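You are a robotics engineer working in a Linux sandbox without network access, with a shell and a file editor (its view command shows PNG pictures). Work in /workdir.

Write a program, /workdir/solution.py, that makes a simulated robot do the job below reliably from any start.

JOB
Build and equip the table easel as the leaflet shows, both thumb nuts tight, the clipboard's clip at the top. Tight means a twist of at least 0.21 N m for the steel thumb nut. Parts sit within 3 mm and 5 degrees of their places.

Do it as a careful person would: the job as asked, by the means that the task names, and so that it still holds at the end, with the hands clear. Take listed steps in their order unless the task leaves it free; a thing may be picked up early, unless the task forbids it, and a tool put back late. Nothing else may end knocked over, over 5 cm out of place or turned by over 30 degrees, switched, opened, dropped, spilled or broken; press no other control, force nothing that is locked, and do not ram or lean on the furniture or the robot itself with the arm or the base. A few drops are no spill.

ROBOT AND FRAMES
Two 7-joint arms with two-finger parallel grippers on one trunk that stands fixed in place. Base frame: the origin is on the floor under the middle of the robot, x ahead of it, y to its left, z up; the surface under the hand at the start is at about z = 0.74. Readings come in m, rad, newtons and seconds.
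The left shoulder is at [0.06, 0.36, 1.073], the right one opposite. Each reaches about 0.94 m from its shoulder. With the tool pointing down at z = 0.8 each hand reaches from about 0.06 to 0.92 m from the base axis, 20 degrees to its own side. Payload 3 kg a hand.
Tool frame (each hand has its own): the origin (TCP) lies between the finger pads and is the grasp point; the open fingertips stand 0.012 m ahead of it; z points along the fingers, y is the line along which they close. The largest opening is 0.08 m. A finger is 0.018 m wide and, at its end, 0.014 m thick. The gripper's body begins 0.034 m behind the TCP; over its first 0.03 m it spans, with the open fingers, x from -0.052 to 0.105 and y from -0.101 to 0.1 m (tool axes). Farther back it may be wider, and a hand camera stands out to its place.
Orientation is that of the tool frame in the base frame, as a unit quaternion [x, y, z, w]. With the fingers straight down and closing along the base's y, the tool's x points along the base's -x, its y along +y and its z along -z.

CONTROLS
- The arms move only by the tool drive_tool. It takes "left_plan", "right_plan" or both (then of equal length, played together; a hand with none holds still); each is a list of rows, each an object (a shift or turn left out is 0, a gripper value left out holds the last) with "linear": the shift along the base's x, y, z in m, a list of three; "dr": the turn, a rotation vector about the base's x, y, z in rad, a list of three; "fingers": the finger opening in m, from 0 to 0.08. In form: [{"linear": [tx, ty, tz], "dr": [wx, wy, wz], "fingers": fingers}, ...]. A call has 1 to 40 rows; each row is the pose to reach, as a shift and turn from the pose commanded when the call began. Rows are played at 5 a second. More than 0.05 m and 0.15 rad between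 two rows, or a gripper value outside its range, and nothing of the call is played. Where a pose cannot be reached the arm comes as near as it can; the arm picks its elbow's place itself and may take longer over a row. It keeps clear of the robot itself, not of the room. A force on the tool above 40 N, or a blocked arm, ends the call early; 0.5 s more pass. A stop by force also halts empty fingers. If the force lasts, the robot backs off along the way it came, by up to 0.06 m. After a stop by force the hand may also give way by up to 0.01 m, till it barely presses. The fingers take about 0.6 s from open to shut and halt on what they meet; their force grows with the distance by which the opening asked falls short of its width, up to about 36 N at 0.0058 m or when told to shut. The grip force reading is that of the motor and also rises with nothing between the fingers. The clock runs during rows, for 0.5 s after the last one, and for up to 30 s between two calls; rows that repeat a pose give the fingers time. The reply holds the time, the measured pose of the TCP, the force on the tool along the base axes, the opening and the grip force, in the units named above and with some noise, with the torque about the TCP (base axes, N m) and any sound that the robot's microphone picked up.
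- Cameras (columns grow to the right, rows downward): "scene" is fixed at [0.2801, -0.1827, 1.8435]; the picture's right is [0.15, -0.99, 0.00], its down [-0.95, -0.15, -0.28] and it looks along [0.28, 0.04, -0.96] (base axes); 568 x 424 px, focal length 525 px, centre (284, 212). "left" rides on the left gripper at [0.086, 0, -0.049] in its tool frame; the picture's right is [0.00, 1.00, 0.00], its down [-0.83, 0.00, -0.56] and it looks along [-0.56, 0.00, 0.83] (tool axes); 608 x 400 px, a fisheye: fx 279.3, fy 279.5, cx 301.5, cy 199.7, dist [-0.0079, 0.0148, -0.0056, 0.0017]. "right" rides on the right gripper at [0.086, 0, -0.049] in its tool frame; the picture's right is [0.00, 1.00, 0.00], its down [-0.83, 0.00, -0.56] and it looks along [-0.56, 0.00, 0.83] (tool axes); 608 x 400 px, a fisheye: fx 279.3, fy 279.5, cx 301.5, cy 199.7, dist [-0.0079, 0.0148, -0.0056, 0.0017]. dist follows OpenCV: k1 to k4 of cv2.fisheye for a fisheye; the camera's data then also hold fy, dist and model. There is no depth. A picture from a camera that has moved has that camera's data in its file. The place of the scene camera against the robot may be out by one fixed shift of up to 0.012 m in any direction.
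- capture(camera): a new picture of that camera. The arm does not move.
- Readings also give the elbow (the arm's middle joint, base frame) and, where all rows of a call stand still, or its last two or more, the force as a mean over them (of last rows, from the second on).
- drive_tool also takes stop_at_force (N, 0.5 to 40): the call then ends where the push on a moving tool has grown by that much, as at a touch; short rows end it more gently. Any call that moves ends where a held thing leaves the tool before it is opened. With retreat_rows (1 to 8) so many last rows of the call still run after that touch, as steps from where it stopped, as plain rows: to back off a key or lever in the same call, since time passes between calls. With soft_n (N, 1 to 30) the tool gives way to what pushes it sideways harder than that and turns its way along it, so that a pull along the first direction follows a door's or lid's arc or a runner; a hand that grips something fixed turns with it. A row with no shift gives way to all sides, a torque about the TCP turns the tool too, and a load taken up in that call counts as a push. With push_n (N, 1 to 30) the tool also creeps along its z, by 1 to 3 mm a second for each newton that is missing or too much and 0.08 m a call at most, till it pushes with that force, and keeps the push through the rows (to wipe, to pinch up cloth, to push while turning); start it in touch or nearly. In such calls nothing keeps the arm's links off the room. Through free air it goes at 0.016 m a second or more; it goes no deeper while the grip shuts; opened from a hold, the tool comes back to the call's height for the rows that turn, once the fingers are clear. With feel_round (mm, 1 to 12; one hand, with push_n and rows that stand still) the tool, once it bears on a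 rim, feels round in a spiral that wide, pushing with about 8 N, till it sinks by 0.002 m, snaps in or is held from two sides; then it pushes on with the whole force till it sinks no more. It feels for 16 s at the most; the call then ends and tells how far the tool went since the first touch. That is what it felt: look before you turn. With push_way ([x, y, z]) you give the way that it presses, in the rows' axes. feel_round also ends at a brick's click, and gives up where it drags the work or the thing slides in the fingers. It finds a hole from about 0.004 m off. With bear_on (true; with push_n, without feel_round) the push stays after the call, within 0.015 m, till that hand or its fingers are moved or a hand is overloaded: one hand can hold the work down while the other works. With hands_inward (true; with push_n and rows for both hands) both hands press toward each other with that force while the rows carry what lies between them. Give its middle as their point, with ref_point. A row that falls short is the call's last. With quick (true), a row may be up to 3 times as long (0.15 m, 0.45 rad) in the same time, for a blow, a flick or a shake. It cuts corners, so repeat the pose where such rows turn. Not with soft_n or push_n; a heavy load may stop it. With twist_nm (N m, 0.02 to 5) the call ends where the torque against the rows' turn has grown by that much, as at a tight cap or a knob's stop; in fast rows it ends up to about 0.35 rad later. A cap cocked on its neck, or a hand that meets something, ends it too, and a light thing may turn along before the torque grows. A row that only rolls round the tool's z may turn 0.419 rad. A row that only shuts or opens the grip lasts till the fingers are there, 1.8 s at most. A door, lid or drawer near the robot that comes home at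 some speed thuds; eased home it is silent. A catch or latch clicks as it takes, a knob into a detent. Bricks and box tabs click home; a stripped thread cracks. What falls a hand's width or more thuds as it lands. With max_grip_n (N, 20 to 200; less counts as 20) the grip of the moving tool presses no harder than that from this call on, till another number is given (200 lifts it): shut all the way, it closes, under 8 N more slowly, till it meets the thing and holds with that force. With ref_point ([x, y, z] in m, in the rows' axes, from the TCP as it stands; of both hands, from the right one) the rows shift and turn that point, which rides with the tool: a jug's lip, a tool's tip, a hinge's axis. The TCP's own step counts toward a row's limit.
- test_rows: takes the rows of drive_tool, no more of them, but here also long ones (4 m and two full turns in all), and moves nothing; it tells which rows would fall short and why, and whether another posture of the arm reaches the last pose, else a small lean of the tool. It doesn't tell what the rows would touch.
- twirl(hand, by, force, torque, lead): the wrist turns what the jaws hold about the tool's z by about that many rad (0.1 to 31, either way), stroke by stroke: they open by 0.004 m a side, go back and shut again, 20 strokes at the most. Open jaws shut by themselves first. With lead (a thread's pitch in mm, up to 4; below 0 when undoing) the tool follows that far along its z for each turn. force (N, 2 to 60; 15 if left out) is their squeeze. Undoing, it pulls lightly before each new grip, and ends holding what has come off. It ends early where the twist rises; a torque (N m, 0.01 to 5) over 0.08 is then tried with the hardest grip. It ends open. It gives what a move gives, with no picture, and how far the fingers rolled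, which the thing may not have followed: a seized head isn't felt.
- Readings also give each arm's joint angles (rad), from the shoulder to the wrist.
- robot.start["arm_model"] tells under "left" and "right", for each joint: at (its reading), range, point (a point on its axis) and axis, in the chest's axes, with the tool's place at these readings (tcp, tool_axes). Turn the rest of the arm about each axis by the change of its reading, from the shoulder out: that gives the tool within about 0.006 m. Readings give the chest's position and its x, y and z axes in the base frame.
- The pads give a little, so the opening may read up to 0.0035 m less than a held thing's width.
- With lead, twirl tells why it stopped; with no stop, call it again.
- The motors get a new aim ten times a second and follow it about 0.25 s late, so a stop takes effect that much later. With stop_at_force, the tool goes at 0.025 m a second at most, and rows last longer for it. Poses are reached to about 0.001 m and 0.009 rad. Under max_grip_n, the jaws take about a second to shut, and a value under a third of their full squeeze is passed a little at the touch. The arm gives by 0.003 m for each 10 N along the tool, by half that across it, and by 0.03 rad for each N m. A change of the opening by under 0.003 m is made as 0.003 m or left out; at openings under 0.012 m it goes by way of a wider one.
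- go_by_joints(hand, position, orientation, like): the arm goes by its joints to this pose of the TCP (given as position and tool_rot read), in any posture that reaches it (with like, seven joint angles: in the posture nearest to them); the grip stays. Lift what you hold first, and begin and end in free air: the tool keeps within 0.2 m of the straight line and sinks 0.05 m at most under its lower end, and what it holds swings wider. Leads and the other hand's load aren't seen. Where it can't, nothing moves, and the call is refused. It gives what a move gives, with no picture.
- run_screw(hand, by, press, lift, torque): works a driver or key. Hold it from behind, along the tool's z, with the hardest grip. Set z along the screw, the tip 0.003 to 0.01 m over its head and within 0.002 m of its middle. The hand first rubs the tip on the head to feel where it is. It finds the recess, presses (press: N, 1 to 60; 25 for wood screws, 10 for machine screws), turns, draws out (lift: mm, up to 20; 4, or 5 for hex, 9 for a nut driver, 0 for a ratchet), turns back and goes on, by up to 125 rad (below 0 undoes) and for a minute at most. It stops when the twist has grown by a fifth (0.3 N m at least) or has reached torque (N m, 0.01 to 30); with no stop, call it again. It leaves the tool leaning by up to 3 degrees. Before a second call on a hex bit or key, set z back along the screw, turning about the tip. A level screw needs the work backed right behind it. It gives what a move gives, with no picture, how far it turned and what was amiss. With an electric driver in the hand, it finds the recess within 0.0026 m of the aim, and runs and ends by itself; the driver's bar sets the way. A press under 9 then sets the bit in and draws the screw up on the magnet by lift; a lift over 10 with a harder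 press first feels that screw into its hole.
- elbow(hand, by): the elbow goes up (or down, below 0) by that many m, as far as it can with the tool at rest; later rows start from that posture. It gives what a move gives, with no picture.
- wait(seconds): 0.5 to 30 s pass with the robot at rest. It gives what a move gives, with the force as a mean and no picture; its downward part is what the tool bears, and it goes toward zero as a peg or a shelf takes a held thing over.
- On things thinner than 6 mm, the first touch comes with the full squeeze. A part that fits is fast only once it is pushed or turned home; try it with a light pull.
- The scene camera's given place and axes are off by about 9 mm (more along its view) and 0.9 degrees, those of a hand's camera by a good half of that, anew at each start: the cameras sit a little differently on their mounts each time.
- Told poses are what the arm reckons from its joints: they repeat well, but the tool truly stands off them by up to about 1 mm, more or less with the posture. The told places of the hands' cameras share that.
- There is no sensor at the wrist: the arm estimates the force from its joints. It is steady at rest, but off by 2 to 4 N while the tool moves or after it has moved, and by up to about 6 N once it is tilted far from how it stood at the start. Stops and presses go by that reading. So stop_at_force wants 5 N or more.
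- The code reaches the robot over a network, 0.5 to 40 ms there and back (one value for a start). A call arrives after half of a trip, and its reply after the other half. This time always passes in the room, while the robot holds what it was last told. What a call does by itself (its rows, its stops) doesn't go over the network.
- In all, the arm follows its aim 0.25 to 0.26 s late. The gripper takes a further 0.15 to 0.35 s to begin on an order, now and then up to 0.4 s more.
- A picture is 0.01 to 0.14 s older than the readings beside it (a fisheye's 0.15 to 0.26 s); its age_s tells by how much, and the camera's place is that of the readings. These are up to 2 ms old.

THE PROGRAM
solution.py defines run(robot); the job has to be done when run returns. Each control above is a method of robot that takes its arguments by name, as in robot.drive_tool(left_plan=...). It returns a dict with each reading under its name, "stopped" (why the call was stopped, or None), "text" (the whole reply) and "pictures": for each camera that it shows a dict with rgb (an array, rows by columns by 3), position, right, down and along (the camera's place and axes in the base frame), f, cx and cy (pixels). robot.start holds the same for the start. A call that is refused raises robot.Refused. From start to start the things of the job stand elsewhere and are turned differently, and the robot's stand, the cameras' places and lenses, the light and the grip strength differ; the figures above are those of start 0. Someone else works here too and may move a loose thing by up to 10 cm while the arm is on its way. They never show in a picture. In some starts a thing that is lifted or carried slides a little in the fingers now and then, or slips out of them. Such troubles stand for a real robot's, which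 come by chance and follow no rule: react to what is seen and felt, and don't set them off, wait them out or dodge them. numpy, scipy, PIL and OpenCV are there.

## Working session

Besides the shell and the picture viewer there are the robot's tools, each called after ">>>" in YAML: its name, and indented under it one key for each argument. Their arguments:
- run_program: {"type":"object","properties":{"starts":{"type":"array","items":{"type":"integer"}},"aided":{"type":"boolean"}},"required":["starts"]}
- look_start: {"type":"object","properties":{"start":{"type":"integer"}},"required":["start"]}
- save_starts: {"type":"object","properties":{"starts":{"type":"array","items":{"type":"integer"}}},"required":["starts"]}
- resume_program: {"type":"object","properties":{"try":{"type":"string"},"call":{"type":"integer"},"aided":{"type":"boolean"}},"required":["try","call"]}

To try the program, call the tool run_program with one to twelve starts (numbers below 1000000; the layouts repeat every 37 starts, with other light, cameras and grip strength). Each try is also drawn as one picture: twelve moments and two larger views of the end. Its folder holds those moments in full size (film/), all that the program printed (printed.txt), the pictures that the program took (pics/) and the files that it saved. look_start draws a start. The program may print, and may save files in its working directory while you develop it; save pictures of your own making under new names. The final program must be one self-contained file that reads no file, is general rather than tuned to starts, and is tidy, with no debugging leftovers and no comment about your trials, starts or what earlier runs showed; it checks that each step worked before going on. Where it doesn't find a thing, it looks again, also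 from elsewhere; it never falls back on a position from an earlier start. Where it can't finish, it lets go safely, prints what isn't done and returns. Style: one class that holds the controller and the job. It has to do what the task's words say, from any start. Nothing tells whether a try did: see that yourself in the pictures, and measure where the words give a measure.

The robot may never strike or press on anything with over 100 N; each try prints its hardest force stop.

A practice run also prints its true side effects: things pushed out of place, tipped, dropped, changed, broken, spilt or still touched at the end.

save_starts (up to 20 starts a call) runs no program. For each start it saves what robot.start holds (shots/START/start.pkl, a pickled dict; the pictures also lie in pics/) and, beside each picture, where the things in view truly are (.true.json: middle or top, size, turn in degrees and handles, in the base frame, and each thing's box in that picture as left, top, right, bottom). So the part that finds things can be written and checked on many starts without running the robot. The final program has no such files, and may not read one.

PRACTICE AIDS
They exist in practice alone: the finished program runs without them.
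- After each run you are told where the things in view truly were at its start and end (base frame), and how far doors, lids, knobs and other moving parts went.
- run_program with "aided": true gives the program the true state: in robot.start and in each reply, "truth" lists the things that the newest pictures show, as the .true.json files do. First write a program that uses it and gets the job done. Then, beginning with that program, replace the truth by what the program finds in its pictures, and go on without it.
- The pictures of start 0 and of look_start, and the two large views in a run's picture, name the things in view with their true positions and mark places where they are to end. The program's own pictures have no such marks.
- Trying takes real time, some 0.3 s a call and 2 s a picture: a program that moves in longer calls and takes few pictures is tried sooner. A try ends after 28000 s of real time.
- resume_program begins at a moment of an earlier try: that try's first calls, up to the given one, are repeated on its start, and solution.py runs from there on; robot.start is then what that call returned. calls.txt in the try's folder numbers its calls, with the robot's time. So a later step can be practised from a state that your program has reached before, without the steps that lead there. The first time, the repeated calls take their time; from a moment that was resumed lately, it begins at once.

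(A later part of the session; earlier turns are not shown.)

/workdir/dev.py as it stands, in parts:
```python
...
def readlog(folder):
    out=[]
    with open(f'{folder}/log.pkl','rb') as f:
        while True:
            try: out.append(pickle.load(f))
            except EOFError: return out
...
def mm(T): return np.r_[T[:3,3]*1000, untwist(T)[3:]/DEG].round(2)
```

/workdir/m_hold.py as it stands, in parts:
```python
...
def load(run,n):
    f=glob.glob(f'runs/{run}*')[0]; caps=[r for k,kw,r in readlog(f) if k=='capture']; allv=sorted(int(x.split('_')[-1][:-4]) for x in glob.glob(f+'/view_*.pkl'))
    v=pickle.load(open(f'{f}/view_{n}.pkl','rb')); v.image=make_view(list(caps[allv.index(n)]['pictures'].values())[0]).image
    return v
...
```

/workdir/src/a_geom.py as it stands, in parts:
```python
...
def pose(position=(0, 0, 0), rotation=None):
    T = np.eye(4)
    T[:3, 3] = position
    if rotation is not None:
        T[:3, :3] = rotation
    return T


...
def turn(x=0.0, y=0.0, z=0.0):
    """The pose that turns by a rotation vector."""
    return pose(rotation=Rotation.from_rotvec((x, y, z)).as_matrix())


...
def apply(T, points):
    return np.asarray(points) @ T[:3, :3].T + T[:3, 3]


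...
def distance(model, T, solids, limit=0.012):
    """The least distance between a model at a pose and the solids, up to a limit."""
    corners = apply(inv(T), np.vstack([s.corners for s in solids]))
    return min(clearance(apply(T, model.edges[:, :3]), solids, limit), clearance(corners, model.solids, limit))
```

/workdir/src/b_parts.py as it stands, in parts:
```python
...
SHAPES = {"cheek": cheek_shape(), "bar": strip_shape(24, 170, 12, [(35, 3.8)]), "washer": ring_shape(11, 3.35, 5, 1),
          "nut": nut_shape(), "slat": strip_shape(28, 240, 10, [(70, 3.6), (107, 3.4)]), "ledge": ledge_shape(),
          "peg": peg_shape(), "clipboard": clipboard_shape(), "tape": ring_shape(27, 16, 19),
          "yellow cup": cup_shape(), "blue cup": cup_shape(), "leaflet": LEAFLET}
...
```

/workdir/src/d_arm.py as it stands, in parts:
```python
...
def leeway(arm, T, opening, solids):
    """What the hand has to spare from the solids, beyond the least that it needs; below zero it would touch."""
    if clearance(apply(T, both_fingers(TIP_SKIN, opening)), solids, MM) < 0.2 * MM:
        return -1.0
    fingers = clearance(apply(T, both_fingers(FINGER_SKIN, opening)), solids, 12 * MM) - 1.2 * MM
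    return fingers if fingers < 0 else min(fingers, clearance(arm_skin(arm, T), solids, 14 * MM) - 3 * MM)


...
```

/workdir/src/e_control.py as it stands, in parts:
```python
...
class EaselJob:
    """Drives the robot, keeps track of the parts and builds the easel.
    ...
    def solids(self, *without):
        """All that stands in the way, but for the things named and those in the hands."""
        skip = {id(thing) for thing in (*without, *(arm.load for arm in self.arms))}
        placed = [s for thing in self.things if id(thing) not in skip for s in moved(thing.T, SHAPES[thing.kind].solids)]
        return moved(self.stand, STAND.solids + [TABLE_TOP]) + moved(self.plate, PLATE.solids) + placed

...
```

```bash
cd /workdir; cat src/g_arrange.py src/h_job.py
```

```text
    # ------------------------------------------------------------ making room

    def above(self, level, *without):
        """The solids that rise above a level of the stand, given in millimetres."""
        return [s for s in self.solids(*without) if s.corners[:, 2].max() > self.stand[2, 3] + (level + 2.5) * MM]

    def loose(self, *kinds):
        return [thing for thing in self.things if not thing.joint and thing.kind in kinds]

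    def spots(self, thing, keep_off=(), on_plate=True):
        """Free places for a thing, as pairs of its pose and the room round it."""
        model = SHAPES[thing.kind]
        if thing.kind in ("cheek", "clipboard"):
            return [(self.stand @ T, 0.03) for kind, T in RACKED if kind == thing.kind
                    and all(norm((other.T - self.stand @ T)[:3, 3]) > 0.03 for other in self.things if other is not thing)]
        rim = np.vstack([model.edges[:, :3], [(0, 0, 0)]]) * (1, 1, 0)
        half = np.abs(rim).max(0) / MM + 4
        home = moved(self.stand, PLATE.solids[:1])
        fields = [(self.stand, MAT, (-210, 130), (-487, 412), home + list(keep_off))]
        if thing.kind not in ROUND:
            fields.append((self.stand, -6, (-100, 125), (247 - half[1], 287 + half[1]), keep_off))
        elif on_plate:
            holes = [box((-71, 71), (y - 7, y + 7), (0, 1)) for y in (-70, 70)] + [box((-104, 24), (-190, -138), (0, 1))]
            fields.append((self.plate, 0, (-112, 70), (-198, 122), moved(self.plate, holes)))
        found = []
        for frame, level, xs, ys, extra in fields:
            places = grid(np.arange(xs[0] + half[0], xs[1] - half[0], 12), np.arange(ys[0] + half[1], ys[1] - half[1], 12), [level]) * MM
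            room = room_around(frame, self.above(level, thing) + list(extra))(places[:, None] + rim).min(1)
            found += [(frame @ pose(at), min(gap, 0.035)) for at, gap in zip(places, room) if gap > 8 * MM]
        return found

    def stretch(self, arms, kind, poses):
        """How far the nearest of the arms has to stretch for its plainest grip on a part at each of the poses."""
        grip = min(GRIPS[kind], key=lambda grip: grip.cost)
        return np.min([posture(arm, poses @ grip.T).stretch for arm in arms], 0)

    def shelve(self, thing, takers, accept, keep_off=(), on_plate=True, turned=np.eye(4)):
        """Moves a thing to a free spot that passes a test, within easy reach of one of the takers.  Tells whether it did."""
        givers = [arm for arm in self.arms if arm.load is thing] or [arm for arm in self.arms if self.plan(thing, thing.T, arms=[arm])]
        spots = self.spots(thing, keep_off, on_plate)
        if not givers or not spots:
            return False
        poses = np.array([T for T, _ in spots])
        cost = norm((poses - thing.T)[:, :2, 3], axis=1) - 8 * np.array([room for _, room in spots])
        cost += sum(8 * np.maximum(self.stretch(arms, thing.kind, poses) - 0.65, 0) for arms in (givers, takers))
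        for _ in range(16):
            best = poses[cost.argmin()]
            cost[norm((poses - best)[:, :2, 3], axis=1) < 0.03] += 10
            spot = best if np.allclose(turned, np.eye(4)) else resting(thing.kind, turned, best[:3, 3], best[2, 3])
            plan = self.plan(thing, spot, arms=givers)
            if plan and accept(spot):
                self.trace("shelve", thing.kind, plan.arm.name, mm(inv(self.stand) @ spot), mm(plan.grip.T @ DOWN))
                if not plan.arm.load:
                    self.pick(plan)
                    plan = self.plan(thing, spot) or plan
                self.set_down(plan)
                return True
        return False

    def relay(self, thing, seat):
        """Sets a thing down where and how a hand can take it to its seat.  An overturned nut goes on its edge first."""
        takers = [arm for arm in self.arms if self.plan(thing, seat, seat, [arm])] or self.arms
        if thing.kind == "nut" and thing.T[2, 2] < -0.3:
            return any(self.shelve(thing, self.arms, lambda spot: True, turned=turn(z=a) @ turn(y=np.pi / 2))
                       for a in np.arange(4) * np.pi / 2)
        return self.shelve(thing, takers, lambda spot: self.plan(thing, seat, spot))

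    def drag(self, thing):
        """Draws a flat thing to where it can be gripped.  Tells whether it did."""
        model, solids = SHAPES[thing.kind], self.solids(thing)
        headings = np.arange(0, 360, 45) * DEG if thing.kind in ROUND else [np.pi]
        for length, heading in grid(np.arange(0.02, 0.18, 0.015), headings):
            way = length * self.stand[:3, :3] @ (np.cos(heading), np.sin(heading), 0)
            stages = [pose(share * way + 2 * MM * UP) for share in np.linspace(0, 1, 8)]
            if any(distance(model, T @ thing.T, solids) < 0.3 * MM for T in stages[1:]):
                continue
            end = pose(way) @ thing.T
            if thing.kind in ROUND and abs(floor_under(end[:3, 3], solids, 0.003) - end[2, 3]) > 2 * MM:
                continue
            if not all(self.plan(thing, T, T) for T in (pose(0.75 * way) @ thing.T, end)):
                continue
            options = [(strain(arm, thing.T @ hold.T) + 0.3 * hold.cost, arm, hold) for arm in self.arms for hold in DRAGS[thing.kind]]
            for cost, arm, hold in sorted(options, key=lambda option: option[0]):
                tool, own = thing.T @ hold.T, moved(thing.T, model.solids)
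                if np.isfinite(cost) and all(leeway(arm, T @ tool, hold.width, solids + moved(T @ shift(z=-MM), own)) >= 0 for T in stages):
                    self.trace("drag", thing.kind, arm.name, way, mm(hold.T @ DOWN))
                    self.pull(arm, thing, hold, way)
                    return True
        return False

    def pull(self, arm, thing, hold, way):
        """Pinches a thing or presses on it, and slides it along a way."""
        self.travel(arm, thing.T @ hold.T @ shift(z=-0.03), 0.03)
        self.check_place(thing, arm)
        self.go(arm, thing.T @ hold.T @ shift(z=-0.008), stride=8 * MM, rest=4, fingers=hold.width)
        if hold.width:
            self.creep(arm, thing.T @ hold.T)
            self.set_fingers(arm, 0, max_grip_n=20)
            start = shift(z=1.5 * MM) @ arm.tool
        else:
            start = shift(z=-2.5 * MM) @ thing.T @ hold.T
        self.go(arm, start, pose(way) @ start, stride=4 * MM)
        if hold.width:
            self.release(arm, hold.width)
        else:
            self.go(arm, shift(z=0.03) @ arm.tool, stride=8 * MM)
            self.set_fingers(arm, 0.03)
        self.lay(thing, pose(way) @ thing.T)
        self.check_place(thing, arm)

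    def unblock(self, thing):
        """Makes a thing grippable: drags it clear or moves a neighbour away.  Tells whether it did."""
        if thing.kind in DRAGS and self.drag(thing):
            return True
        around = moved(thing.T, [cylinder(110, (0, 1))])
        for other in sorted(self.loose(*ROUND, "bar", "slat"), key=lambda other: norm((other.T - thing.T)[:3, 3]))[:5]:
            if other is not thing and self.plan(thing, thing.T, without=[other]):
                if self.shelve(other, self.arms, lambda spot: True, around, on_plate=False):
                    return True
        return False

    # ------------------------------------------------------------ moving the plate

    def survey_stances(self):
        """For each stance of the plate, what it costs to slide it there and how many loose things lie there."""
        fixed = moved(self.stand, STAND.solids[1:])
        fixed += [s for thing in self.things if thing.seat is None and thing.kind not in ROUND
                  for s in moved(thing.T, SHAPES[thing.kind].solids)]
        rims = np.einsum("...ij,pj->...pi", STANCES[..., :2, :2], PLATE_RIM[:, :2]) + STANCES[..., None, :2, 3]
        margin = room_around(self.stand, fixed)(rims).min(-1)
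        crowd = sum(in_plate_way(STANCES, inv(self.stand) @ thing.T, thing.kind) for thing in self.loose(*ROUND) if thing.seat is None)
        toll = 0.3 + (7 * MM / (margin + 1e-5)) ** 3 + 0.3 * crowd
        borne = np.all((STANCES[..., 0, :] @ PLATE_LOADS.T) > -195 * MM, -1)
        toll[(margin < 2 * MM) | ~borne] = np.inf
        cost = np.full(toll.shape, np.inf)
        cost[nearest_stance(inv(self.stand) @ self.plate)] = 0
        for _ in range(100):
            cost = np.minimum(cost, ndimage.grey_erosion(cost, structure=-STRIDES, mode="constant", cval=np.inf) + toll)
        return Record(cost=cost, crowd=crowd, margin=margin)

    def overreach(self, joint, plates, arms=None):
        """The stretch that a joint asks for with the plate at these poses; the clamp's parts ask for that of the nuts."""
        joints = NUT_JOINTS if joint.kind in ("bar", "washer", "nut") else [joint]
        return np.max([self.stretch(arms or self.arms, one.kind, plates @ one.seat) for one in joints], 0)

    def supposing(self, plate, test):
        """The result of a test with the plate standing at a pose."""
        present = self.plate
        self.set_plate(plate)
        result = test()
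        self.set_plate(present)
        return result

    def bring_in_reach(self, joint, accept, arms=None):
        """Slides the plate to the handiest stance in which a joint is within reach and that passes a test."""
        found = self.survey_stances()
        stretch = self.overreach(joint, self.stand @ STANCES, arms)
        score = 0.5 * found.cost + 5 * found.crowd + 40 * norm(STANCES - np.eye(4), axis=(-1, -2)) * (joint.kind == "tape")
        score += 4 * (np.maximum(stretch - 0.68, 0) / 0.01) ** 2 + np.where(found.margin > 6 * MM, 0, np.inf)
        for _ in range(20):
            best = np.unravel_index(score.argmin(), score.shape)
            if not np.isfinite(score[best]):
                break
            score[tuple(slice(max(0, i - 2), i + 3) for i in best)] = np.inf
            if self.supposing(self.stand @ STANCES[best], accept):
                return self.slide_plate(plate_way(found.cost, best, inv(self.stand) @ self.plate))
        raise RuntimeError(f"the {joint.name} is out of reach wherever the plate stands")

    def plate_offset(self, goal):
        """How far the plate's farthest point is from a goal."""
        return norm((apply(self.plate, PLATE_RIM) - apply(goal, PLATE_RIM))[:, :2], axis=1).max()

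    def restore_plate(self):
        cost, home = self.survey_stances().cost, nearest_stance(np.eye(4))
        if not np.isfinite(cost[home]):
            raise RuntimeError("the plate has no way back")
        self.slide_plate(plate_way(cost, home, inv(self.stand) @ self.plate), 1.2 * MM)

    def clear_way(self, way):
        """Moves the loose things out of the plate's way, each to where it can be gripped afterwards."""
        swept = [s for T in way for s in moved(self.stand @ T, PLATE.solids[:1])]
        for thing in self.loose(*ROUND):
            if thing.seat is None and in_plate_way(way, inv(self.stand) @ thing.T, thing.kind).any():
                joint = next(joint for joint in JOINTS if joint.kind == thing.kind and not self.mounted(joint.name))
                takers = [min(self.arms, key=lambda arm: self.stretch([arm], thing.kind, self.stand @ way[-1] @ joint.seat))]

                def grippable(spot):
                    probe = Record(kind=thing.kind)
                    self.lay(probe, spot)
                    later = spot if probe.seat is None else self.stand @ way[-1] @ probe.seat
                    return self.supposing(self.stand @ way[-1], lambda: self.plan(thing, later, later))

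                if not self.shelve(thing, takers, grippable, swept, on_plate=thing.kind in ("washer", "nut")):
                    if not self.unblock(thing):
                        raise RuntimeError(f"the {thing.kind} can't be moved out of the plate's way")
                    return self.clear_way(way)

    def handle_for(self, way):
        """The hand and the grip, in the plate's frame, with which the plate is best slid along a way."""
        holds = [(grip.T, grip) for grip in HANDLES["plate"]]
        holds += [(thing.seat @ grip.T, grip) for thing in self.mounted() for grip in HANDLES.get(thing.kind, ())]
        plates = self.stand @ way
        options = [(grip.cost / 2 + (wrenching(way, T[:3, 3]) / 0.06) ** 2 + strain(arm, plates @ T).max(), arm, T, grip.width + 0.012)
                   for arm in self.arms for T, grip in holds]
        riders = [thing for thing in self.things if thing.seat is not None]
        own = PLATE.solids[1:] + [s for thing in riders for s in moved(thing.seat, SHAPES[thing.kind].solids)]
        others = [s for thing in self.things if thing.seat is None for s in moved(thing.T, SHAPES[thing.kind].solids)]
        for cost, arm, T, opening in sorted(options, key=lambda option: option[0]):
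            if np.isfinite(cost) and all(leeway(arm, P @ T @ shift(z=-back), opening, others + moved(P, own)) >= 0
                                         for P in [*plates[::3], plates[-1]] for back in (0, 0.015, 0.035)):
                self.trace("handle", arm.name, mm(T @ DOWN), round(wrenching(way, T[:3, 3]), 3))
                return arm, T, opening
        raise RuntimeError("the plate can't be taken hold of")

    def slide_plate(self, way, tolerance=4 * MM):
        """Slides the plate along a way, measuring it as it goes."""
        self.trace("way", len(way), mm(way[-1]))
        self.clear_way(way)
        arm, handle, opening = self.handle_for(way)
        goals = list(self.stand @ way)
        self.travel(arm, self.plate @ handle @ shift(z=-0.035), opening)
        self.measure_easel(self.look(arm))
        self.go(arm, self.plate @ handle @ shift(z=-0.02), rest=1)
        try:
            if self.creep(arm, self.plate @ handle, 8, 4 * MM) and norm((arm.tool - self.plate @ handle)[:3, 3]) > 2 * MM:
                raise RuntimeError("the hand met something at the plate")
            self.set_fingers(arm, 0, max_grip_n=200)
            height = arm.tool[2, 3]
            for stage in range(len(goals) // 5 + 6):
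                self.measure_easel(self.look(arm))
                self.trace("plate", mm(inv(self.stand) @ self.plate), arm.opening, arm.force, arm.moment)
                ahead = goals[5 * stage + 1:5 * stage + 6]
                if not ahead and self.plate_offset(goals[-1]) < tolerance:
                    break
                if self.plate_offset(goals[min(5 * stage, len(goals) - 1)]) > 0.025:
                    raise RuntimeError("the plate doesn't follow the hand")
                hold = inv(levelled(self.plate)) @ arm.tool
                tools = [shift(z=height - (goal @ hold)[2, 3]) @ goal @ hold for goal in ahead or goals[-1:]]
                rows = [T for A, B in zip([arm.tool] + tools, tools) for T in between(arm, A, B, 4 * MM, 0.02)]
                self.drive(arm, rows + rows[-1:] * 2)
                self.set_plate(arm.tool @ inv(hold))
        except RuntimeError:
            self.doubt_all()
            raise
        finally:
            self.release(arm, opening)
        self.measure_easel(self.look(arm))
    # ------------------------------------------------------------ the job

    def is_done(self, joint):
        return bool(self.mounted(joint.name)) and (joint.kind != "nut" or joint.name in self.tight)

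    def advance(self, joint):
        """Takes the next step toward a joint: the joint itself, or whatever it needs first."""
        while self.doubted and not any(arm.load for arm in self.arms):
            thing = self.doubted.pop()
            self.verify(thing, thing.joint, [])
        self.find_missing()
        things, seat = self.loose(joint.kind) or self.mounted(joint.name), self.seat_of(joint)
        held = [arm.load for arm in self.arms if arm.load]

        def servable():
            return self.plan(things[0], self.seat_of(joint), self.seat_of(joint), without=self.mounted(joint.name))

        def direct():
            return [plan for plan in (self.plan(thing, self.seat_of(joint)) for thing in things) if plan]

        if held:
            plan = held[0].kind == joint.kind and not self.doubted and self.plan(held[0], seat)
            return self.mount(joint, plan) if plan else self.put_away(held[0])
        for thing in self.loose(joint.kind):
            if norm((thing.T - seat)[:3, 3]) < 8 * MM and self.misfit(thing, joint) < 0.8:
                return self.verify(thing, joint, [])
        if joint.kind in ("tape", CUPS[0]) and self.restored < 3 and self.plate_offset(self.stand) > 2.5 * MM:
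            if joint.kind != "tape" or self.supposing(self.stand, servable):
                self.restored += 1
                return self.restore_plate()
        if joint.kind in ("bar", "washer", "nut") and self.overreach(joint, self.plate) > 0.705 or not servable():
            return self.bring_in_reach(joint, servable)
        if self.mounted(joint.name):
            return self.tighten(self.mounted(joint.name)[0])
        plans = direct()
        if plans:
            return self.mount(joint, min(plans, key=lambda plan: plan.cost))
        grippable = [thing for thing in things if self.plan(thing, thing.T)]
        if any(self.relay(thing, seat) for thing in grippable):
            return None
        if any(self.unblock(thing) for thing in things if not any(thing is other for other in grippable)):
            return None
        arms = [arm for arm in self.arms if any(self.plan(thing, thing.T, arms=[arm]) for thing in grippable)]
        return self.bring_in_reach(joint, direct, arms)

    def put_away(self, thing):
        """Sets a held thing down anywhere free."""
        if not self.shelve(thing, self.arms, lambda spot: True):
            raise RuntimeError(f"there is no place for the {thing.kind}")

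    def recover(self):
        """After a failed step: notes what has left the fingers and draws the empty hands back."""
        for arm in self.arms:
            if not arm.parked:
                self.drive(arm, [arm.tool] * 3)
                if arm.load:
                    try:
                        self.measure_load(arm, self.look(arm))
                    except RuntimeError:
                        self.put_away(arm.load)
                elif self.gap(arm, arm.tool, arm.opening, self.solids()) < 8 * MM:
                    self.go(arm, shift(z=0.03) @ arm.tool, stride=0.01)

    def persist(self, step, finished, patience=8):
        """Repeats a step till it has done its work, recovering from each failure."""
        failures = 0
        for _ in range(5 * patience):
            if finished():
                return
            try:
                if failures:
                    self.recover()
                step()
            except (RuntimeError, self.robot.Refused) as trouble:
                print("trouble:", trouble)
                failures += 1
                if failures >= patience:
                    break
        raise RuntimeError("a step failed too often")

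    def inspect(self):
        """Looks at the finished easel and checks the parts that lie in the open."""
        views = []
        for target in ((0.02, -0.13, 0.03), (-0.02, 0.02, 0.08)):
            views.insert(0, self.look_at(apply(self.plate, target), 0.22, unlike=[view.T[:3, 2] for view in views]))
            self.measure_easel(views[0])
        for thing in self.mounted():
            if thing.kind in ("peg", "clipboard", "tape", *CUPS):
                self.verify(thing, thing.joint, showing(views, apply(thing.T, middle_of(thing.kind)), self.solids(thing)))
        self.checked = True

    def next_joint(self):
        return next((joint for joint in JOINTS if not self.is_done(joint)), None)

    def finish(self):
        """Lets go of whatever is held and takes both hands away."""
        for arm in self.arms:
            for step in (self.recover, lambda: arm.load and self.put_away(arm.load), lambda: self.park(arm)):
                try:
                    step()
                except (RuntimeError, self.robot.Refused) as trouble:
                    print("trouble:", trouble)

    def run(self):
        try:
            self.persist(self.find_kit, lambda: self.ready, 3)
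            for _ in range(len(JOINTS) + 16):
                joint = self.next_joint()
                if joint:
                    self.persist(lambda: self.advance(joint), lambda: self.next_joint() is not joint)
                    self.trace("DONE", joint.name)
                else:
                    self.persist(self.inspect, lambda: self.checked or self.next_joint(), 3)
        except (RuntimeError, self.robot.Refused) as trouble:
            print("giving up:", trouble)
        if self.ready:
            self.finish()
        undone = [joint.name for joint in JOINTS if not self.is_done(joint)]
        print("not done: " + ", ".join(undone) if undone else "The easel is built and equipped.")


def run(robot):
    EaselJob(robot).run()
```

```bash
cd /workdir; cat pr.sh; cat lg.py; cat tr.py; cat sv.py; cat dry.py; cat fake.py; ls runs; ls runs/025*
```

```text
#!/bin/bash
# pr.sh RUN [from] [to] [all]
f=$(ls -d runs/$1* | head -1)/printed.txt
awk -v a=${2:-0} -v b=${3:-99999} '{ if (match($0,/\[[0-9]+\]/)) n=substr($0,RSTART+1,RLENGTH-2)+0; if (n>=a && n<=b) print }' $f | if [ -z "$4" ]; then grep -v '^   \[[0-9]*\] [a-z ]* sup \(0\.[789]\|1\.\)' | grep -v '\] \(error\|after\|turned\|seated\|sits\) '; else cat; fi | sed 's/; the commanded pose.*//; s/doubt.*//; s/  */ /g' | cut -c1-170
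# lg.py RUN from to: calls with end poses
from dev import *
import sys
f=glob.glob(f'runs/{sys.argv[1]}*')[0]; a,b=(int(x) for x in sys.argv[2:4]); L=readlog(f)
off=min([int(x.split('_')[-1][:-4]) for x in glob.glob(f+'/view_*.pkl')])-[i for i,(n,kw,r) in enumerate(L) if n=='capture'][0]
for i,(n,kw,r) in enumerate(L):
    if a<=i+off<=b and n=='drive_tool':
        for h in('left','right'):
            if h+'_plan' in kw:
                R=Rotation.from_quat(r[h+'_tool_rot']).as_matrix()
                print(i+off,h,len(kw[h+'_plan']),(np.array(r[h+'_position'])*1000).round().astype(int),'axis',R[:,2],'cam',R[:2,0],'el',(np.array(r[h+'_elbow'])*1000).round().astype(int),'F',r[h+'_wrist_force'],r[h+'_gripper_width'],(r['stopped'] or '')[:60],r.get('heard',''))
    elif a<=i+off<=b: print(i+off,n)
# tr.py RUN name [from to]: truth changes of things
from dev import *
import sys
f=glob.glob(f'runs/{sys.argv[1]}*')[0]; a,b=(int(x) for x in (sys.argv[3:5] or (0,9999))); seen=[]
off=min([int(x.split('_')[-1][:-4]) for x in glob.glob(f+'/view_*.pkl')])-[i for i,(n,kw,r) in enumerate(readlog(f)) if n=='capture'][0]
for i,(n,kw,r) in enumerate(readlog(f)):
    if n in('capture','start'):
        for t in r.get('truth') or []:
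            if sys.argv[2] in t['name']:
                key=np.r_[np.array(t['centre'])*1000,t['tilt']]
                if all(norm(key-k)>2.5 for k in seen[-12:]):
                    seen.append(key)
                    if a<=i+off<=b: print(i+off,t['name'],t['centre'],t['yaw'],t['tilt'])
# usage: sv.py run_folder n1 n2 ... [s=scale] [c=cols] [z] (z = centre crop)
from dev import *
import sys
f=glob.glob(f'runs/{sys.argv[1]}*')[0]; opts=dict(a.split('=') for a in sys.argv[2:] if '=' in a); ns=[int(a) for a in sys.argv[2:] if a.isdigit()]
caps=[r for n,kw,r in readlog(f) if n=='capture']; allv=sorted(int(x.split('_')[-1][:-4]) for x in glob.glob(f+'/view_*.pkl')); ims=[]
for n in ns:
    v=pickle.load(open(f'{f}/view_{n}.pkl','rb')); v.image=make_view(list(caps[allv.index(n)]['pictures'].values())[0]).image
    s=float(opts.get('s',1.25)); im=draw(v,[] if 'raw' in sys.argv else v.items,scale=s,gain=1.1)
    if 'z' in opts: z=int(opts['z']); cy=int(opts.get('y',200)); im=im[int(max(0,cy-z*0.75)*s):int((cy+z*0.75)*s),int((306-z)*s):int((306+z)*s)].copy()
    cv2.putText(im,str(n),(5,22),0,0.8,(0,255,255),2); ims.append(im)
tile(ims,int(opts.get('c',2)))
import sys,traceback
from fake import *
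VERB='-v' in sys.argv
class Dry(EaselJob):
    def drive(s,arm,poses,fingers=None,**o):
        arm.parked=False
        for A,B in zip([arm.tool]+poses,poses):
            if norm((A-B)[:3,3])>0.0501 or norm(untwist(A@inv(B))[3:])>0.1501: s.log.append(f'BIGROW {sys._getframe(1).f_code.co_name} {mm(inv(A)@B)}')
        st=max(posture(arm,T).stretch for T in poses)
        if st>0.714: s.log.append(f'REACH {st:.3f} {sys._getframe(2).f_code.co_name}')
        s.t+=len(poses)*0.2+0.6; arm.tool=poses[-1]
        if fingers is not None: arm.opening=fingers or s.expect
        if arm.load: arm.load.T=arm.tool@arm.load.in_hand
    def pick(s,plan): s.expect=plan.grip.width; s.log.append(f'{plan.thing.kind[:4]}:{plan.arm.name[0]}') if VERB else 0; super().pick(plan); s.expect=0
    def look(s,arm): return Record(T=arm.tool@arm.mount,tool=arm.tool)
    def measure_easel(s,*a): s.set_plate(s.plate)
    def persist(s,a,b,c=2): super().persist(a,b,c+2)
    def measure_load(s,*a): pass
    def measure_thing(s,*a): return True
    def ease_in(s,joint,arm,seat): s.go(arm,s.aim(arm,seat)); return True
    def inspect(s): s.checked=True
    def trace(s,tag,*a):
        if tag in('shelve',): s.log.append(f'shelve {a[0]} {a[1][0]} {a[2][:3].round().astype(int)}')
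        if tag=='drag': s.log.append(f'drag {a[0]} {a[1][0]} {(a[2][:2]*1000).round()}')
        if tag=='handle': s.log.append(f'by {a[0][0]} {a[1][:3].round().astype(int)} {a[2]}')
        if tag=='DONE' and s.mounted(a[0]): pickle.dump({k:v for k,v in s.__dict__.items() if k!='robot'},open(f'/workdir/v/dry_{s.i}.pkl','wb'))
        if tag=='way': s.log.append(f'PLATE {a[1][[0,1,5]]}')
        if tag=='stroke' and (a[1]<16 or VERB): s.log.append(f'stroke {a[0][0]} {a[1]}')
        if tag=='DONE' and VERB: print(f'  {a[0]} t={s.t:.0f} cpu={time.process_time()-s.c0:.0f}',s.log); s.log.clear()
def dry(i,resume=False):
    j=fake(i); j.__class__=Dry; j.log=[]; j.t=0; j.ready=True; j.expect=0; j.robot.Refused=KeyError; j.i=i
    if resume:
        j.__dict__.update(pickle.load(open(f'/workdir/v/dry_{i}.pkl','rb')))
        for t in j.things:
            if t.joint: t.joint=next(x for x in JOINTS if x.name==t.joint.name)
    j.c0=time.process_time(); return j
for i in map(int,[a for a in sys.argv[1:] if a.isdigit()]):
    j=dry(i,'-r' in sys.argv)
    print(i,mm(j.plate)[:2],flush=True)
    try: j.run()
    except Exception: traceback.print_exc()
    print(f'   t={j.t:.0f} cpu={time.process_time()-j.c0:.0f}','; '.join(j.log),flush=True)
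import glob,time,pickle
exec(compile('\n\n'.join(open(f).read().rstrip()+'\n' for f in sorted(glob.glob('/workdir/src/*.py'))),'all','exec'))
from tab import truth
np.set_printoptions(precision=2,suppress=True,linewidth=200)
def mm(T): return np.r_[T[:3,3]*1000, untwist(T)[3:]/DEG].round(1)
NAMES={'washer':'washer','nut':'nut','peg':'peg','tape':'tape','yellow':'yellow cup','blue':'blue cup'}
def fake(i):
    st=pickle.load(open(f'/workdir/shots/{i}/start.pkl','rb'))
    j=EaselJob(Record(start=st)); T=truth(i); le=[t for t in T if 'ledge' in t['name']][0]
    j.stand=j.plate=pose(np.array(le['centre'])-[.105,.277,.008])
    j.things=[Record(kind=k,T=j.stand@A,seat=None, joint=None) for k,A in RACKED+[('leaflet',place(165,-70))]]
    for t in T:
        for k,kind in NAMES.items():
            if k in t['name']:
                c=np.array(t['centre']); l=apply(inv(j.stand),c)
                R=turn(y=-t['tilt']*DEG) if l[0]<-0.205 or t['tilt']>80 else turn(x=-t['tilt']*DEG)
                j.things.append(Record(kind=kind,T=pose(c)@R@pose(-middle_of(kind)),seat=None, joint=None))
    return j
003_start0
004_start0
005_start1
006_start1
007_start0
008_start0
009_start1
010_start11
010_start13
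010_start15
010_start16
010_start17
010_start21
010_start25
010_start3
010_start31
010_start9
011_start26
012_start26
013_start26
014_start26
015_start26
016_start26
017_start26
018_start26
019_start4
020_start4
021_start4
022_start1
023_start1
024_start1
025_start1
calls.txt
film
film.png
log.pkl
pics
printed.txt
solution.py
state_628.pkl
state_643.pkl
state_661.pkl
view_569.pkl
view_573.pkl
view_575.pkl
view_577.pkl
view_582.pkl
view_584.pkl
view_587.pkl
view_589.pkl
view_592.pkl
view_595.pkl
view_599.pkl
view_601.pkl
view_606.pkl
view_608.pkl
view_611.pkl
view_613.pkl
view_615.pkl
view_619.pkl
view_621.pkl
view_623.pkl
view_625.pkl
view_628.pkl
view_631.pkl
view_636.pkl
view_638.pkl
view_640.pkl
view_643.pkl
view_645.pkl
view_650.pkl
view_652.pkl
view_654.pkl
view_656.pkl
view_658.pkl
view_661.pkl
view_663.pkl
view_668.pkl
view_670.pkl
view_672.pkl
view_674.pkl
view_676.pkl
view_678.pkl
view_680.pkl
view_682.pkl
view_684.pkl
view_686.pkl
view_688.pkl
view_690.pkl
view_692.pkl
view_694.pkl
view_696.pkl
view_698.pkl
view_700.pkl
view_703.pkl
view_705.pkl
view_710.pkl
```

```bash
cd /workdir; python lg.py 025 660 675; ./pr.sh 025 655 700 all | head -60
```

```text
660 right 6 [ 732 -243  824] axis [ 0.03  0.19 -0.98] cam [-0.26 -0.95] el [ 336 -436 1230] F [-1.4, -0.3, -0.3] 0.0644  
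661 capture
662 right 25 [536 280 815] axis [ 0.35  0.14 -0.93] cam [-0.2  -0.96] el [ 283 -140 1166] F [-0.3, -1.4, 0.7] 0.0644  
663 capture
664 right 2 [537 281 809] axis [ 0.33  0.13 -0.93] cam [-0.2  -0.96] el [ 285 -139 1159] F [0.0, -0.8, 0.6] 0.0644  
665 right 8 [546 286 782] axis [ 0.33  0.14 -0.94] cam [-0.2  -0.96] el [ 287 -132 1131] F [-0.9, -0.9, 0.8] 0.0644  
666 right 3 [546 286 782] axis [ 0.33  0.14 -0.94] cam [-0.2  -0.96] el [ 287 -132 1131] F [-1.2, -0.9, 0.6] 0.0497  
667 right 7 [542 285 799] axis [ 0.33  0.14 -0.94] cam [-0.2  -0.96] el [ 285 -135 1146] F [-1.5, -0.2, -0.7] 0.0497  
668 capture
669 right 33 [ 657 -236  809] axis [ 0.01  0.15 -0.99] cam [ 0.01 -0.99] el [ 313 -447 1261] F [-1.2, -0.7, 0.0] 0.0497  
670 capture
671 right 3 [ 657 -236  809] axis [ 0.01  0.15 -0.99] cam [ 0.01 -0.99] el [ 313 -447 1261] F [-1.1, -0.7, 0.1] 0.0497  
672 capture
673 right 4 [ 657 -237  808] axis [ 0.    0.14 -0.99] cam [ 0.   -0.99] el [ 313 -446 1260] F [-2.1, -0.1, -0.5] 0.0497  
674 capture
675 right 3 [ 657 -237  808] axis [ 0.    0.14 -0.99] cam [ 0.   -0.99] el [ 313 -446 1260] F [-2.1, -0.1, -0.4] 0.0497  
 [656] easel sup 0.66 n 331 d [-0.07 -0.03 0.18 -0.04 0.01 -0.09] 
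 [656] load sup 0.79 n 82 d [ 0.05 -0. -0.03 -0. -0.03 -0. ] 
 [656] error [ 0.05 -0.43 -0.61 -0.03 -0.03 -0. ]
 [657] after [ 0.18 -0.46 0.19 -0.03 -0.03 -0. ] [-1.3 -1. 2.3]
 [658] easel sup 0.68 n 286 d [ 0.2 -0.04 0.06 0.08 -0.06 0.01] 
 [658] load sup 0.77 n 75 d [ 0.07 -0.02 -0.03 -0.05 0.08 0.01] 
 [658] seated [-0.1 -0.41 0.38 -0.1 0.16 0. ]
 [661] easel sup 0.66 n 428 d [-0.15 0.06 0.36 0.13 0.11 0.06] 
 [661] yellow cup sup 0.98 n 110 d [ 0.58 -0.24 -0.27 0.08 -0.3 -0. ] 
 [661] sits [ 0.58 -0.24 -0.27 0.08 -0.3 0. ]
== [661] t=1372 cpu=40 yellow cup TRUE d=[0.2 0.9 0.2] tilt 0 vs 0
 [663] blue cup sup 0.96 n 116 d [ 2.07 -0.49 0.84 0.12 -1.58 0. ] 
 [668] load sup 0.89 n 92 d [ 0.27 -0.02 -0.76 -0.83 0.19 0.12] 
 [670] easel sup 0.29 n 137 d [ 27.64 -15.36 -1.02 0.17 -0.65 -4.03] 
trouble: the easel isn't seen where it was
 [670] recover
 [672] load sup 0.82 n 82 d [-0.35 -0.08 -0.65 0.91 -0.2 -0.13] 
 [674] easel sup 0.30 n 144 d [32.9 -9.21 -2.31 -0.21 -0.55 -5.75] 
trouble: the easel isn't seen where it was
 [674] recover
 [676] load sup 0.79 n 79 d [ 0.03 0. -0.01 0.06 -0.03 -0.01] 
 [678] easel sup 0.25 n 115 d [ 33.22 -16.52 -0.95 0.19 -0.51 -6.26] 
trouble: the easel isn't seen where it was
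 [678] recover
 [680] load sup 0.79 n 79 d [ 0.04 -0.01 -0.01 -0.01 0.02 0. ] 
 [682] easel sup 0.26 n 139 d [ 31.61 -10.22 -1.27 -0.37 -0.4 -7.27] 
trouble: the easel isn't seen where it was
 [682] recover
 [684] load sup 0.81 n 81 d [ 0.01 0.01 -0. -0.03 -0.03 0.01] 
 [686] easel sup 0.28 n 130 d [ 32.19 -10.09 -2.52 -0.15 -0.83 -5.58] 
trouble: the easel isn't seen where it was
 [686] recover
 [688] load sup 0.81 n 81 d [ 0. 0. -0. 0.06 -0.02 -0.01] 
 [690] easel sup 0.27 n 124 d [ 30.45 -11.83 -1.73 0.1 -0.89 -5.08] 
trouble: the easel isn't seen where it was
 [690] recover
 [692] load sup 0.81 n 81 d [ 0.01 0.01 -0.01 0. 0.03 0. ] 
 [694] easel sup 0.30 n 135 d [ 26.13 -14.71 -1.17 0.22 -0.7 -3.24] 
trouble: the easel isn't seen where it was
 [694] recover
 [696] load sup 0.82 n 82 d [ 0.03 -0.01 0. -0.02 0.02 0. ] 
 [698] easel sup 0.27 n 124 d [ 28.82 -15.53 -0.91 0.28 -0.68 -4.43] 
trouble: the easel isn't seen where it was
giving up: a step failed too often
 [698] recover
 [700] load sup 0.79 n 79 d [-0.02 0. -0. 0.02 -0.05 -0.01] 
```

```bash
cd /workdir; cat dev.py | head -60; cat > t10.py <<'E'
from dev import *
import pickle
f='runs/025_start1'; L=readlog(f)
off=min([int(x.split('_')[-1][:-4]) for x in glob.glob(f+'/view_*.pkl')])-[i for i,(n,kw,r) in enumerate(L) if n=='capture'][0]
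n,d=pickle.load(open(f+'/state_661.pkl','rb'))
j=EaselJob.__new__(EaselJob); j.__dict__.update(d)
arm=j.arms[1]
prev=L[668-off][2]; name,kw,r=L[669-off]
O=pose(prev['right_position'],Rotation.from_quat(prev['right_tool_rot']).as_matrix())
cup=[t for t in j.things if t.kind=='blue cup'][0]
prev2=L[666-off][2]; G=pose(prev2['right_position'],Rotation.from_quat(prev2['right_tool_rot']).as_matrix())
cup.in_hand=inv(G)@cup.T; arm.load=cup
S=j.solids()
print(mm(j.plate), mm(j.stand))
for row in kw['right_plan']:
    T=pose(O[:3,3]+row['linear'])@turn(*row['dr'])@pose(rotation=O[:3,:3])
    print((T[:3,3]*1000).round(), T[:3,2], T[:2,0], 'lee',round(leeway(arm,T,0.05,S)*1000,1),'cup',round(1000*distance(SHAPES['blue cup'],T@cup.in_hand,S),1), 'cup in plate',(apply(inv(j.plate)@T@cup.in_hand,(0,0,0))*1000).round())
print(r['text'])
E
python t10.py
```

```text
import pickle, glob, os
for _f in ['a_geom','b_parts','c_vision','c_vision2','d_arm']:
    if os.path.exists(f'/workdir/src/{_f}.py'): exec(compile(open(f'/workdir/src/{_f}.py').read(),_f,'exec'))
def draw(view,items,scale=2,flip=True,crop=None,gain=1.2):
    im=cv2.resize(np.clip(view.image[...,::-1]*gain,0,255).astype(np.uint8),None,fx=scale,fy=scale,interpolation=cv2.INTER_CUBIC)
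    for edges,col in items:
        for u in project(view,edges[:,:3]):
            cv2.circle(im,tuple(int(round(((x+0.5)*scale-0.5)*16)) for x in u),12,col,-1,cv2.LINE_AA,4)
    if crop is not None:
        u=project(view,crop[0]); r=crop[1]; im=cv2.getRectSubPix(im,(int(2*r*scale),int(2*r*scale)),(float(u[0]*scale),float(u[1]*scale)))
    return np.ascontiguousarray(im[::-1,::-1]) if flip else im
def tile(ims,cols,out='/workdir/v/m1.png'):
    ims=list(ims); H=max(i.shape[0] for i in ims); W=max(i.shape[1] for i in ims)
    ims=[cv2.copyMakeBorder(i,0,H-i.shape[0],0,W-i.shape[1],0) for i in ims]
    while len(ims)%cols: ims.append(ims[0]*0)
    cv2.imwrite(out,np.vstack([np.hstack(ims[i:i+cols]) for i in range(0,len(ims),cols)]))
def readlog(folder):
    out=[]
    with open(f'{folder}/log.pkl','rb') as f:
        while True:
            try: out.append(pickle.load(f))
            except EOFError: return out
def survey(folder):
    stand,views=pickle.load(open(f'{folder}/views.pkl','rb'))
    caps=[r for n,kw,r in readlog(folder) if n=='capture'][-len(views):]
    for v,r in zip(views,caps): v.image=make_view(list(r['pictures'].values())[0]).image; v.hand=list(r['pictures'])[0]
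    return stand,views
np.set_printoptions(precision=2,suppress=True,linewidth=200)
def mm(T): return np.r_[T[:3,3]*1000, untwist(T)[3:]/DEG].round(2)Traceback (most recent call last):
  File "/workdir/t10.py", line 6, in <module>
    j=EaselJob.__new__(EaselJob); j.__dict__.update(d)
      ^^^^^^^^
NameError: name 'EaselJob' is not defined
```

```bash
cd /workdir; sed -i 's/^from dev import \*/from dev import readlog\nfrom fake import */' t10.py; python t10.py
```

```text
Traceback (most recent call last):
  File "/workdir/t10.py", line 10, in <module>
    O=pose(prev['right_position'],Rotation.from_quat(prev['right_tool_rot']).as_matrix())
           ~~~~^^^^^^^^^^^^^^^^^^
KeyError: 'right_position'
```

```bash
cd /workdir; sed -i 's/L\[668-off\]/L[667-off]/' t10.py; python t10.py
```

```text
[734.4 -73.1 765.4   0.1   0.2   0.3] [775.4 -76.7 763.9   0.    0.    0. ]
[547. 263. 799.] [ 0.3   0.14 -0.94] [-0.19 -0.96] lee 10.8 cup 12.0 cup in plate [-173.  336.   -3.]
[552. 240. 799.] [ 0.28  0.14 -0.95] [-0.17 -0.97] lee 10.8 cup 12.0 cup in plate [-169.  313.   -3.]
[557. 217. 799.] [ 0.25  0.14 -0.96] [-0.16 -0.97] lee 10.8 cup 12.0 cup in plate [-165.  290.   -3.]
[562. 195. 799.] [ 0.23  0.14 -0.96] [-0.14 -0.97] lee 10.8 cup 12.0 cup in plate [-161.  268.   -3.]
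[567. 172. 799.] [ 0.21  0.14 -0.97] [-0.13 -0.98] lee 10.8 cup 12.0 cup in plate [-157.  245.   -4.]
[572. 149. 799.] [ 0.18  0.14 -0.97] [-0.11 -0.98] lee 10.8 cup 12.0 cup in plate [-153.  222.   -4.]
[577. 127. 799.] [ 0.16  0.14 -0.98] [-0.09 -0.98] lee 10.8 cup 12.0 cup in plate [-149.  200.   -4.]
[582. 104. 799.] [ 0.13  0.14 -0.98] [-0.08 -0.98] lee 10.8 cup 12.0 cup in plate [-144.  177.   -4.]
[585.  92. 805.] [ 0.12  0.14 -0.98] [-0.07 -0.99] lee 10.8 cup 12.0 cup in plate [-142.  166.    2.]
[587.  81. 823.] [ 0.1   0.14 -0.98] [-0.06 -0.99] lee 10.8 cup 12.0 cup in plate [-140.  154.   20.]
[590.  70. 841.] [ 0.09  0.14 -0.99] [-0.05 -0.99] lee 10.8 cup 12.0 cup in plate [-138.  143.   38.]
[592.  58. 859.] [ 0.08  0.15 -0.99] [-0.04 -0.99] lee 10.8 cup 10.2 cup in plate [-136.  132.   56.]
[597.  36. 859.] [ 0.05  0.15 -0.99] [-0.02 -0.99] lee 10.8 cup 6.5 cup in plate [-132.  109.   56.]
[600.  24. 859.] [ 0.04  0.15 -0.99] [-0.02 -0.99] lee 10.8 cup 10.3 cup in plate [-130.   98.   56.]
[602.  13. 841.] [ 0.04  0.15 -0.99] [-0.01 -0.99] lee 8.3 cup 7.8 cup in plate [-128.   86.   38.]
[607. -10. 844.] [ 0.04  0.15 -0.99] [-0.01 -0.99] lee 10.5 cup 12.0 cup in plate [-123.   64.   41.]
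[612. -32. 844.] [ 0.04  0.15 -0.99] [-0.01 -0.99] lee 10.7 cup 12.0 cup in plate [-118.   41.   41.]
[617. -55. 841.] [ 0.03  0.15 -0.99] [-0.01 -0.99] lee 10.8 cup 12.0 cup in plate [-113.   18.   38.]
[622. -78. 838.] [ 0.03  0.15 -0.99] [-0.01 -0.99] lee 10.7 cup 12.0 cup in plate [-109.   -4.   35.]
[ 627. -100.  841.] [ 0.03  0.15 -0.99] [-0.01 -0.99] lee 10.8 cup 12.0 cup in plate [-104.  -27.   38.]
[ 630. -112.  850.] [ 0.03  0.15 -0.99] [-0.   -0.99] lee 10.8 cup 12.0 cup in plate [-101.  -38.   47.]
[ 635. -134.  853.] [ 0.02  0.15 -0.99] [-0.   -0.99] lee 10.8 cup 11.2 cup in plate [-97. -61.  50.]
[ 637. -146.  853.] [ 0.02  0.15 -0.99] [-0.   -0.99] lee 10.8 cup 6.9 cup in plate [-94. -73.  50.]
[ 640. -157.  865.] [ 0.02  0.15 -0.99] [-0.   -0.99] lee 10.8 cup 12.0 cup in plate [-92. -84.  62.]
[ 645. -180.  865.] [ 0.02  0.15 -0.99] [ 0.   -0.99] lee 10.8 cup 6.5 cup in plate [ -87. -107.   62.]
[ 650. -203.  865.] [ 0.01  0.15 -0.99] [ 0.   -0.99] lee 10.8 cup 6.6 cup in plate [ -82. -129.   62.]
[ 655. -225.  862.] [ 0.01  0.15 -0.99] [ 0.01 -0.99] lee 10.8 cup 12.0 cup in plate [ -77. -152.   59.]
[ 657. -237.  844.] [ 0.01  0.15 -0.99] [ 0.01 -0.99] lee 10.8 cup 12.0 cup in plate [ -75. -163.   41.]
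[ 657. -237.  821.] [ 0.01  0.15 -0.99] [ 0.01 -0.99] lee 10.8 cup 12.0 cup in plate [ -75. -163.   17.]
[ 657. -237.  809.] [ 0.01  0.15 -0.99] [ 0.01 -0.99] lee 10.7 cup 12.0 cup in plate [ -75. -163.    6.]
[ 657. -237.  809.] [ 0.01  0.15 -0.99] [ 0.01 -0.99] lee 10.7 cup 12.0 cup in plate [ -75. -163.    6.]
[ 657. -237.  809.] [ 0.01  0.15 -0.99] [ 0.01 -0.99] lee 10.7 cup 12.0 cup in plate [ -75. -163.    6.]
[ 657. -237.  809.] [ 0.01  0.15 -0.99] [ 0.01 -0.99] lee 10.7 cup 12.0 cup in plate [ -75. -163.    6.]
time_s: 1397.6
left_position: [0.4401, 0.52, 1.0004]
left_tool_rot: [0.004, 1.0, -0.001, 0.003]
left_wrist_force: [-0.1, -0.3, -0.2]
left_mean force: [-0.14, -0.37, 0.16]
left_moment: [-0.1, -0.05, -0.01]
left_gripper_width: 0.0799
left_finger_force: 0.0
left_joint angles: [-0.229, -0.319, -0.173, 2.606, -0.066, 0.846, -0.356]
left_elbow: [0.0358, 0.369, 1.3991]
right_position: [0.6567, -0.2365, 0.8086]
right_tool_rot: [0.708, -0.703, -0.05, -0.054]
right_wrist_force: [-1.2, -0.7, 0.0]
right_mean force: [-0.96, -0.7, -0.05]
right_moment: [0.01, 0.04, -0.05]
right_gripper_width: 0.0497
right_finger_force: 16.5
right_joint angles: [-0.538, 0.756, 0.721, 1.979, -0.581, 0.618, -1.058]
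right_elbow: [0.313, -0.4472, 1.261]
right joints allow a turn about the tool's z of: [4.014, -2.793]
chest position: [-0.0001, 0.0001, 1.073]
chest axes: [[1.0, 0.0, 0.0], [0.0, 1.0, 0.0], [0.0, 0.0, 1.0]]
```

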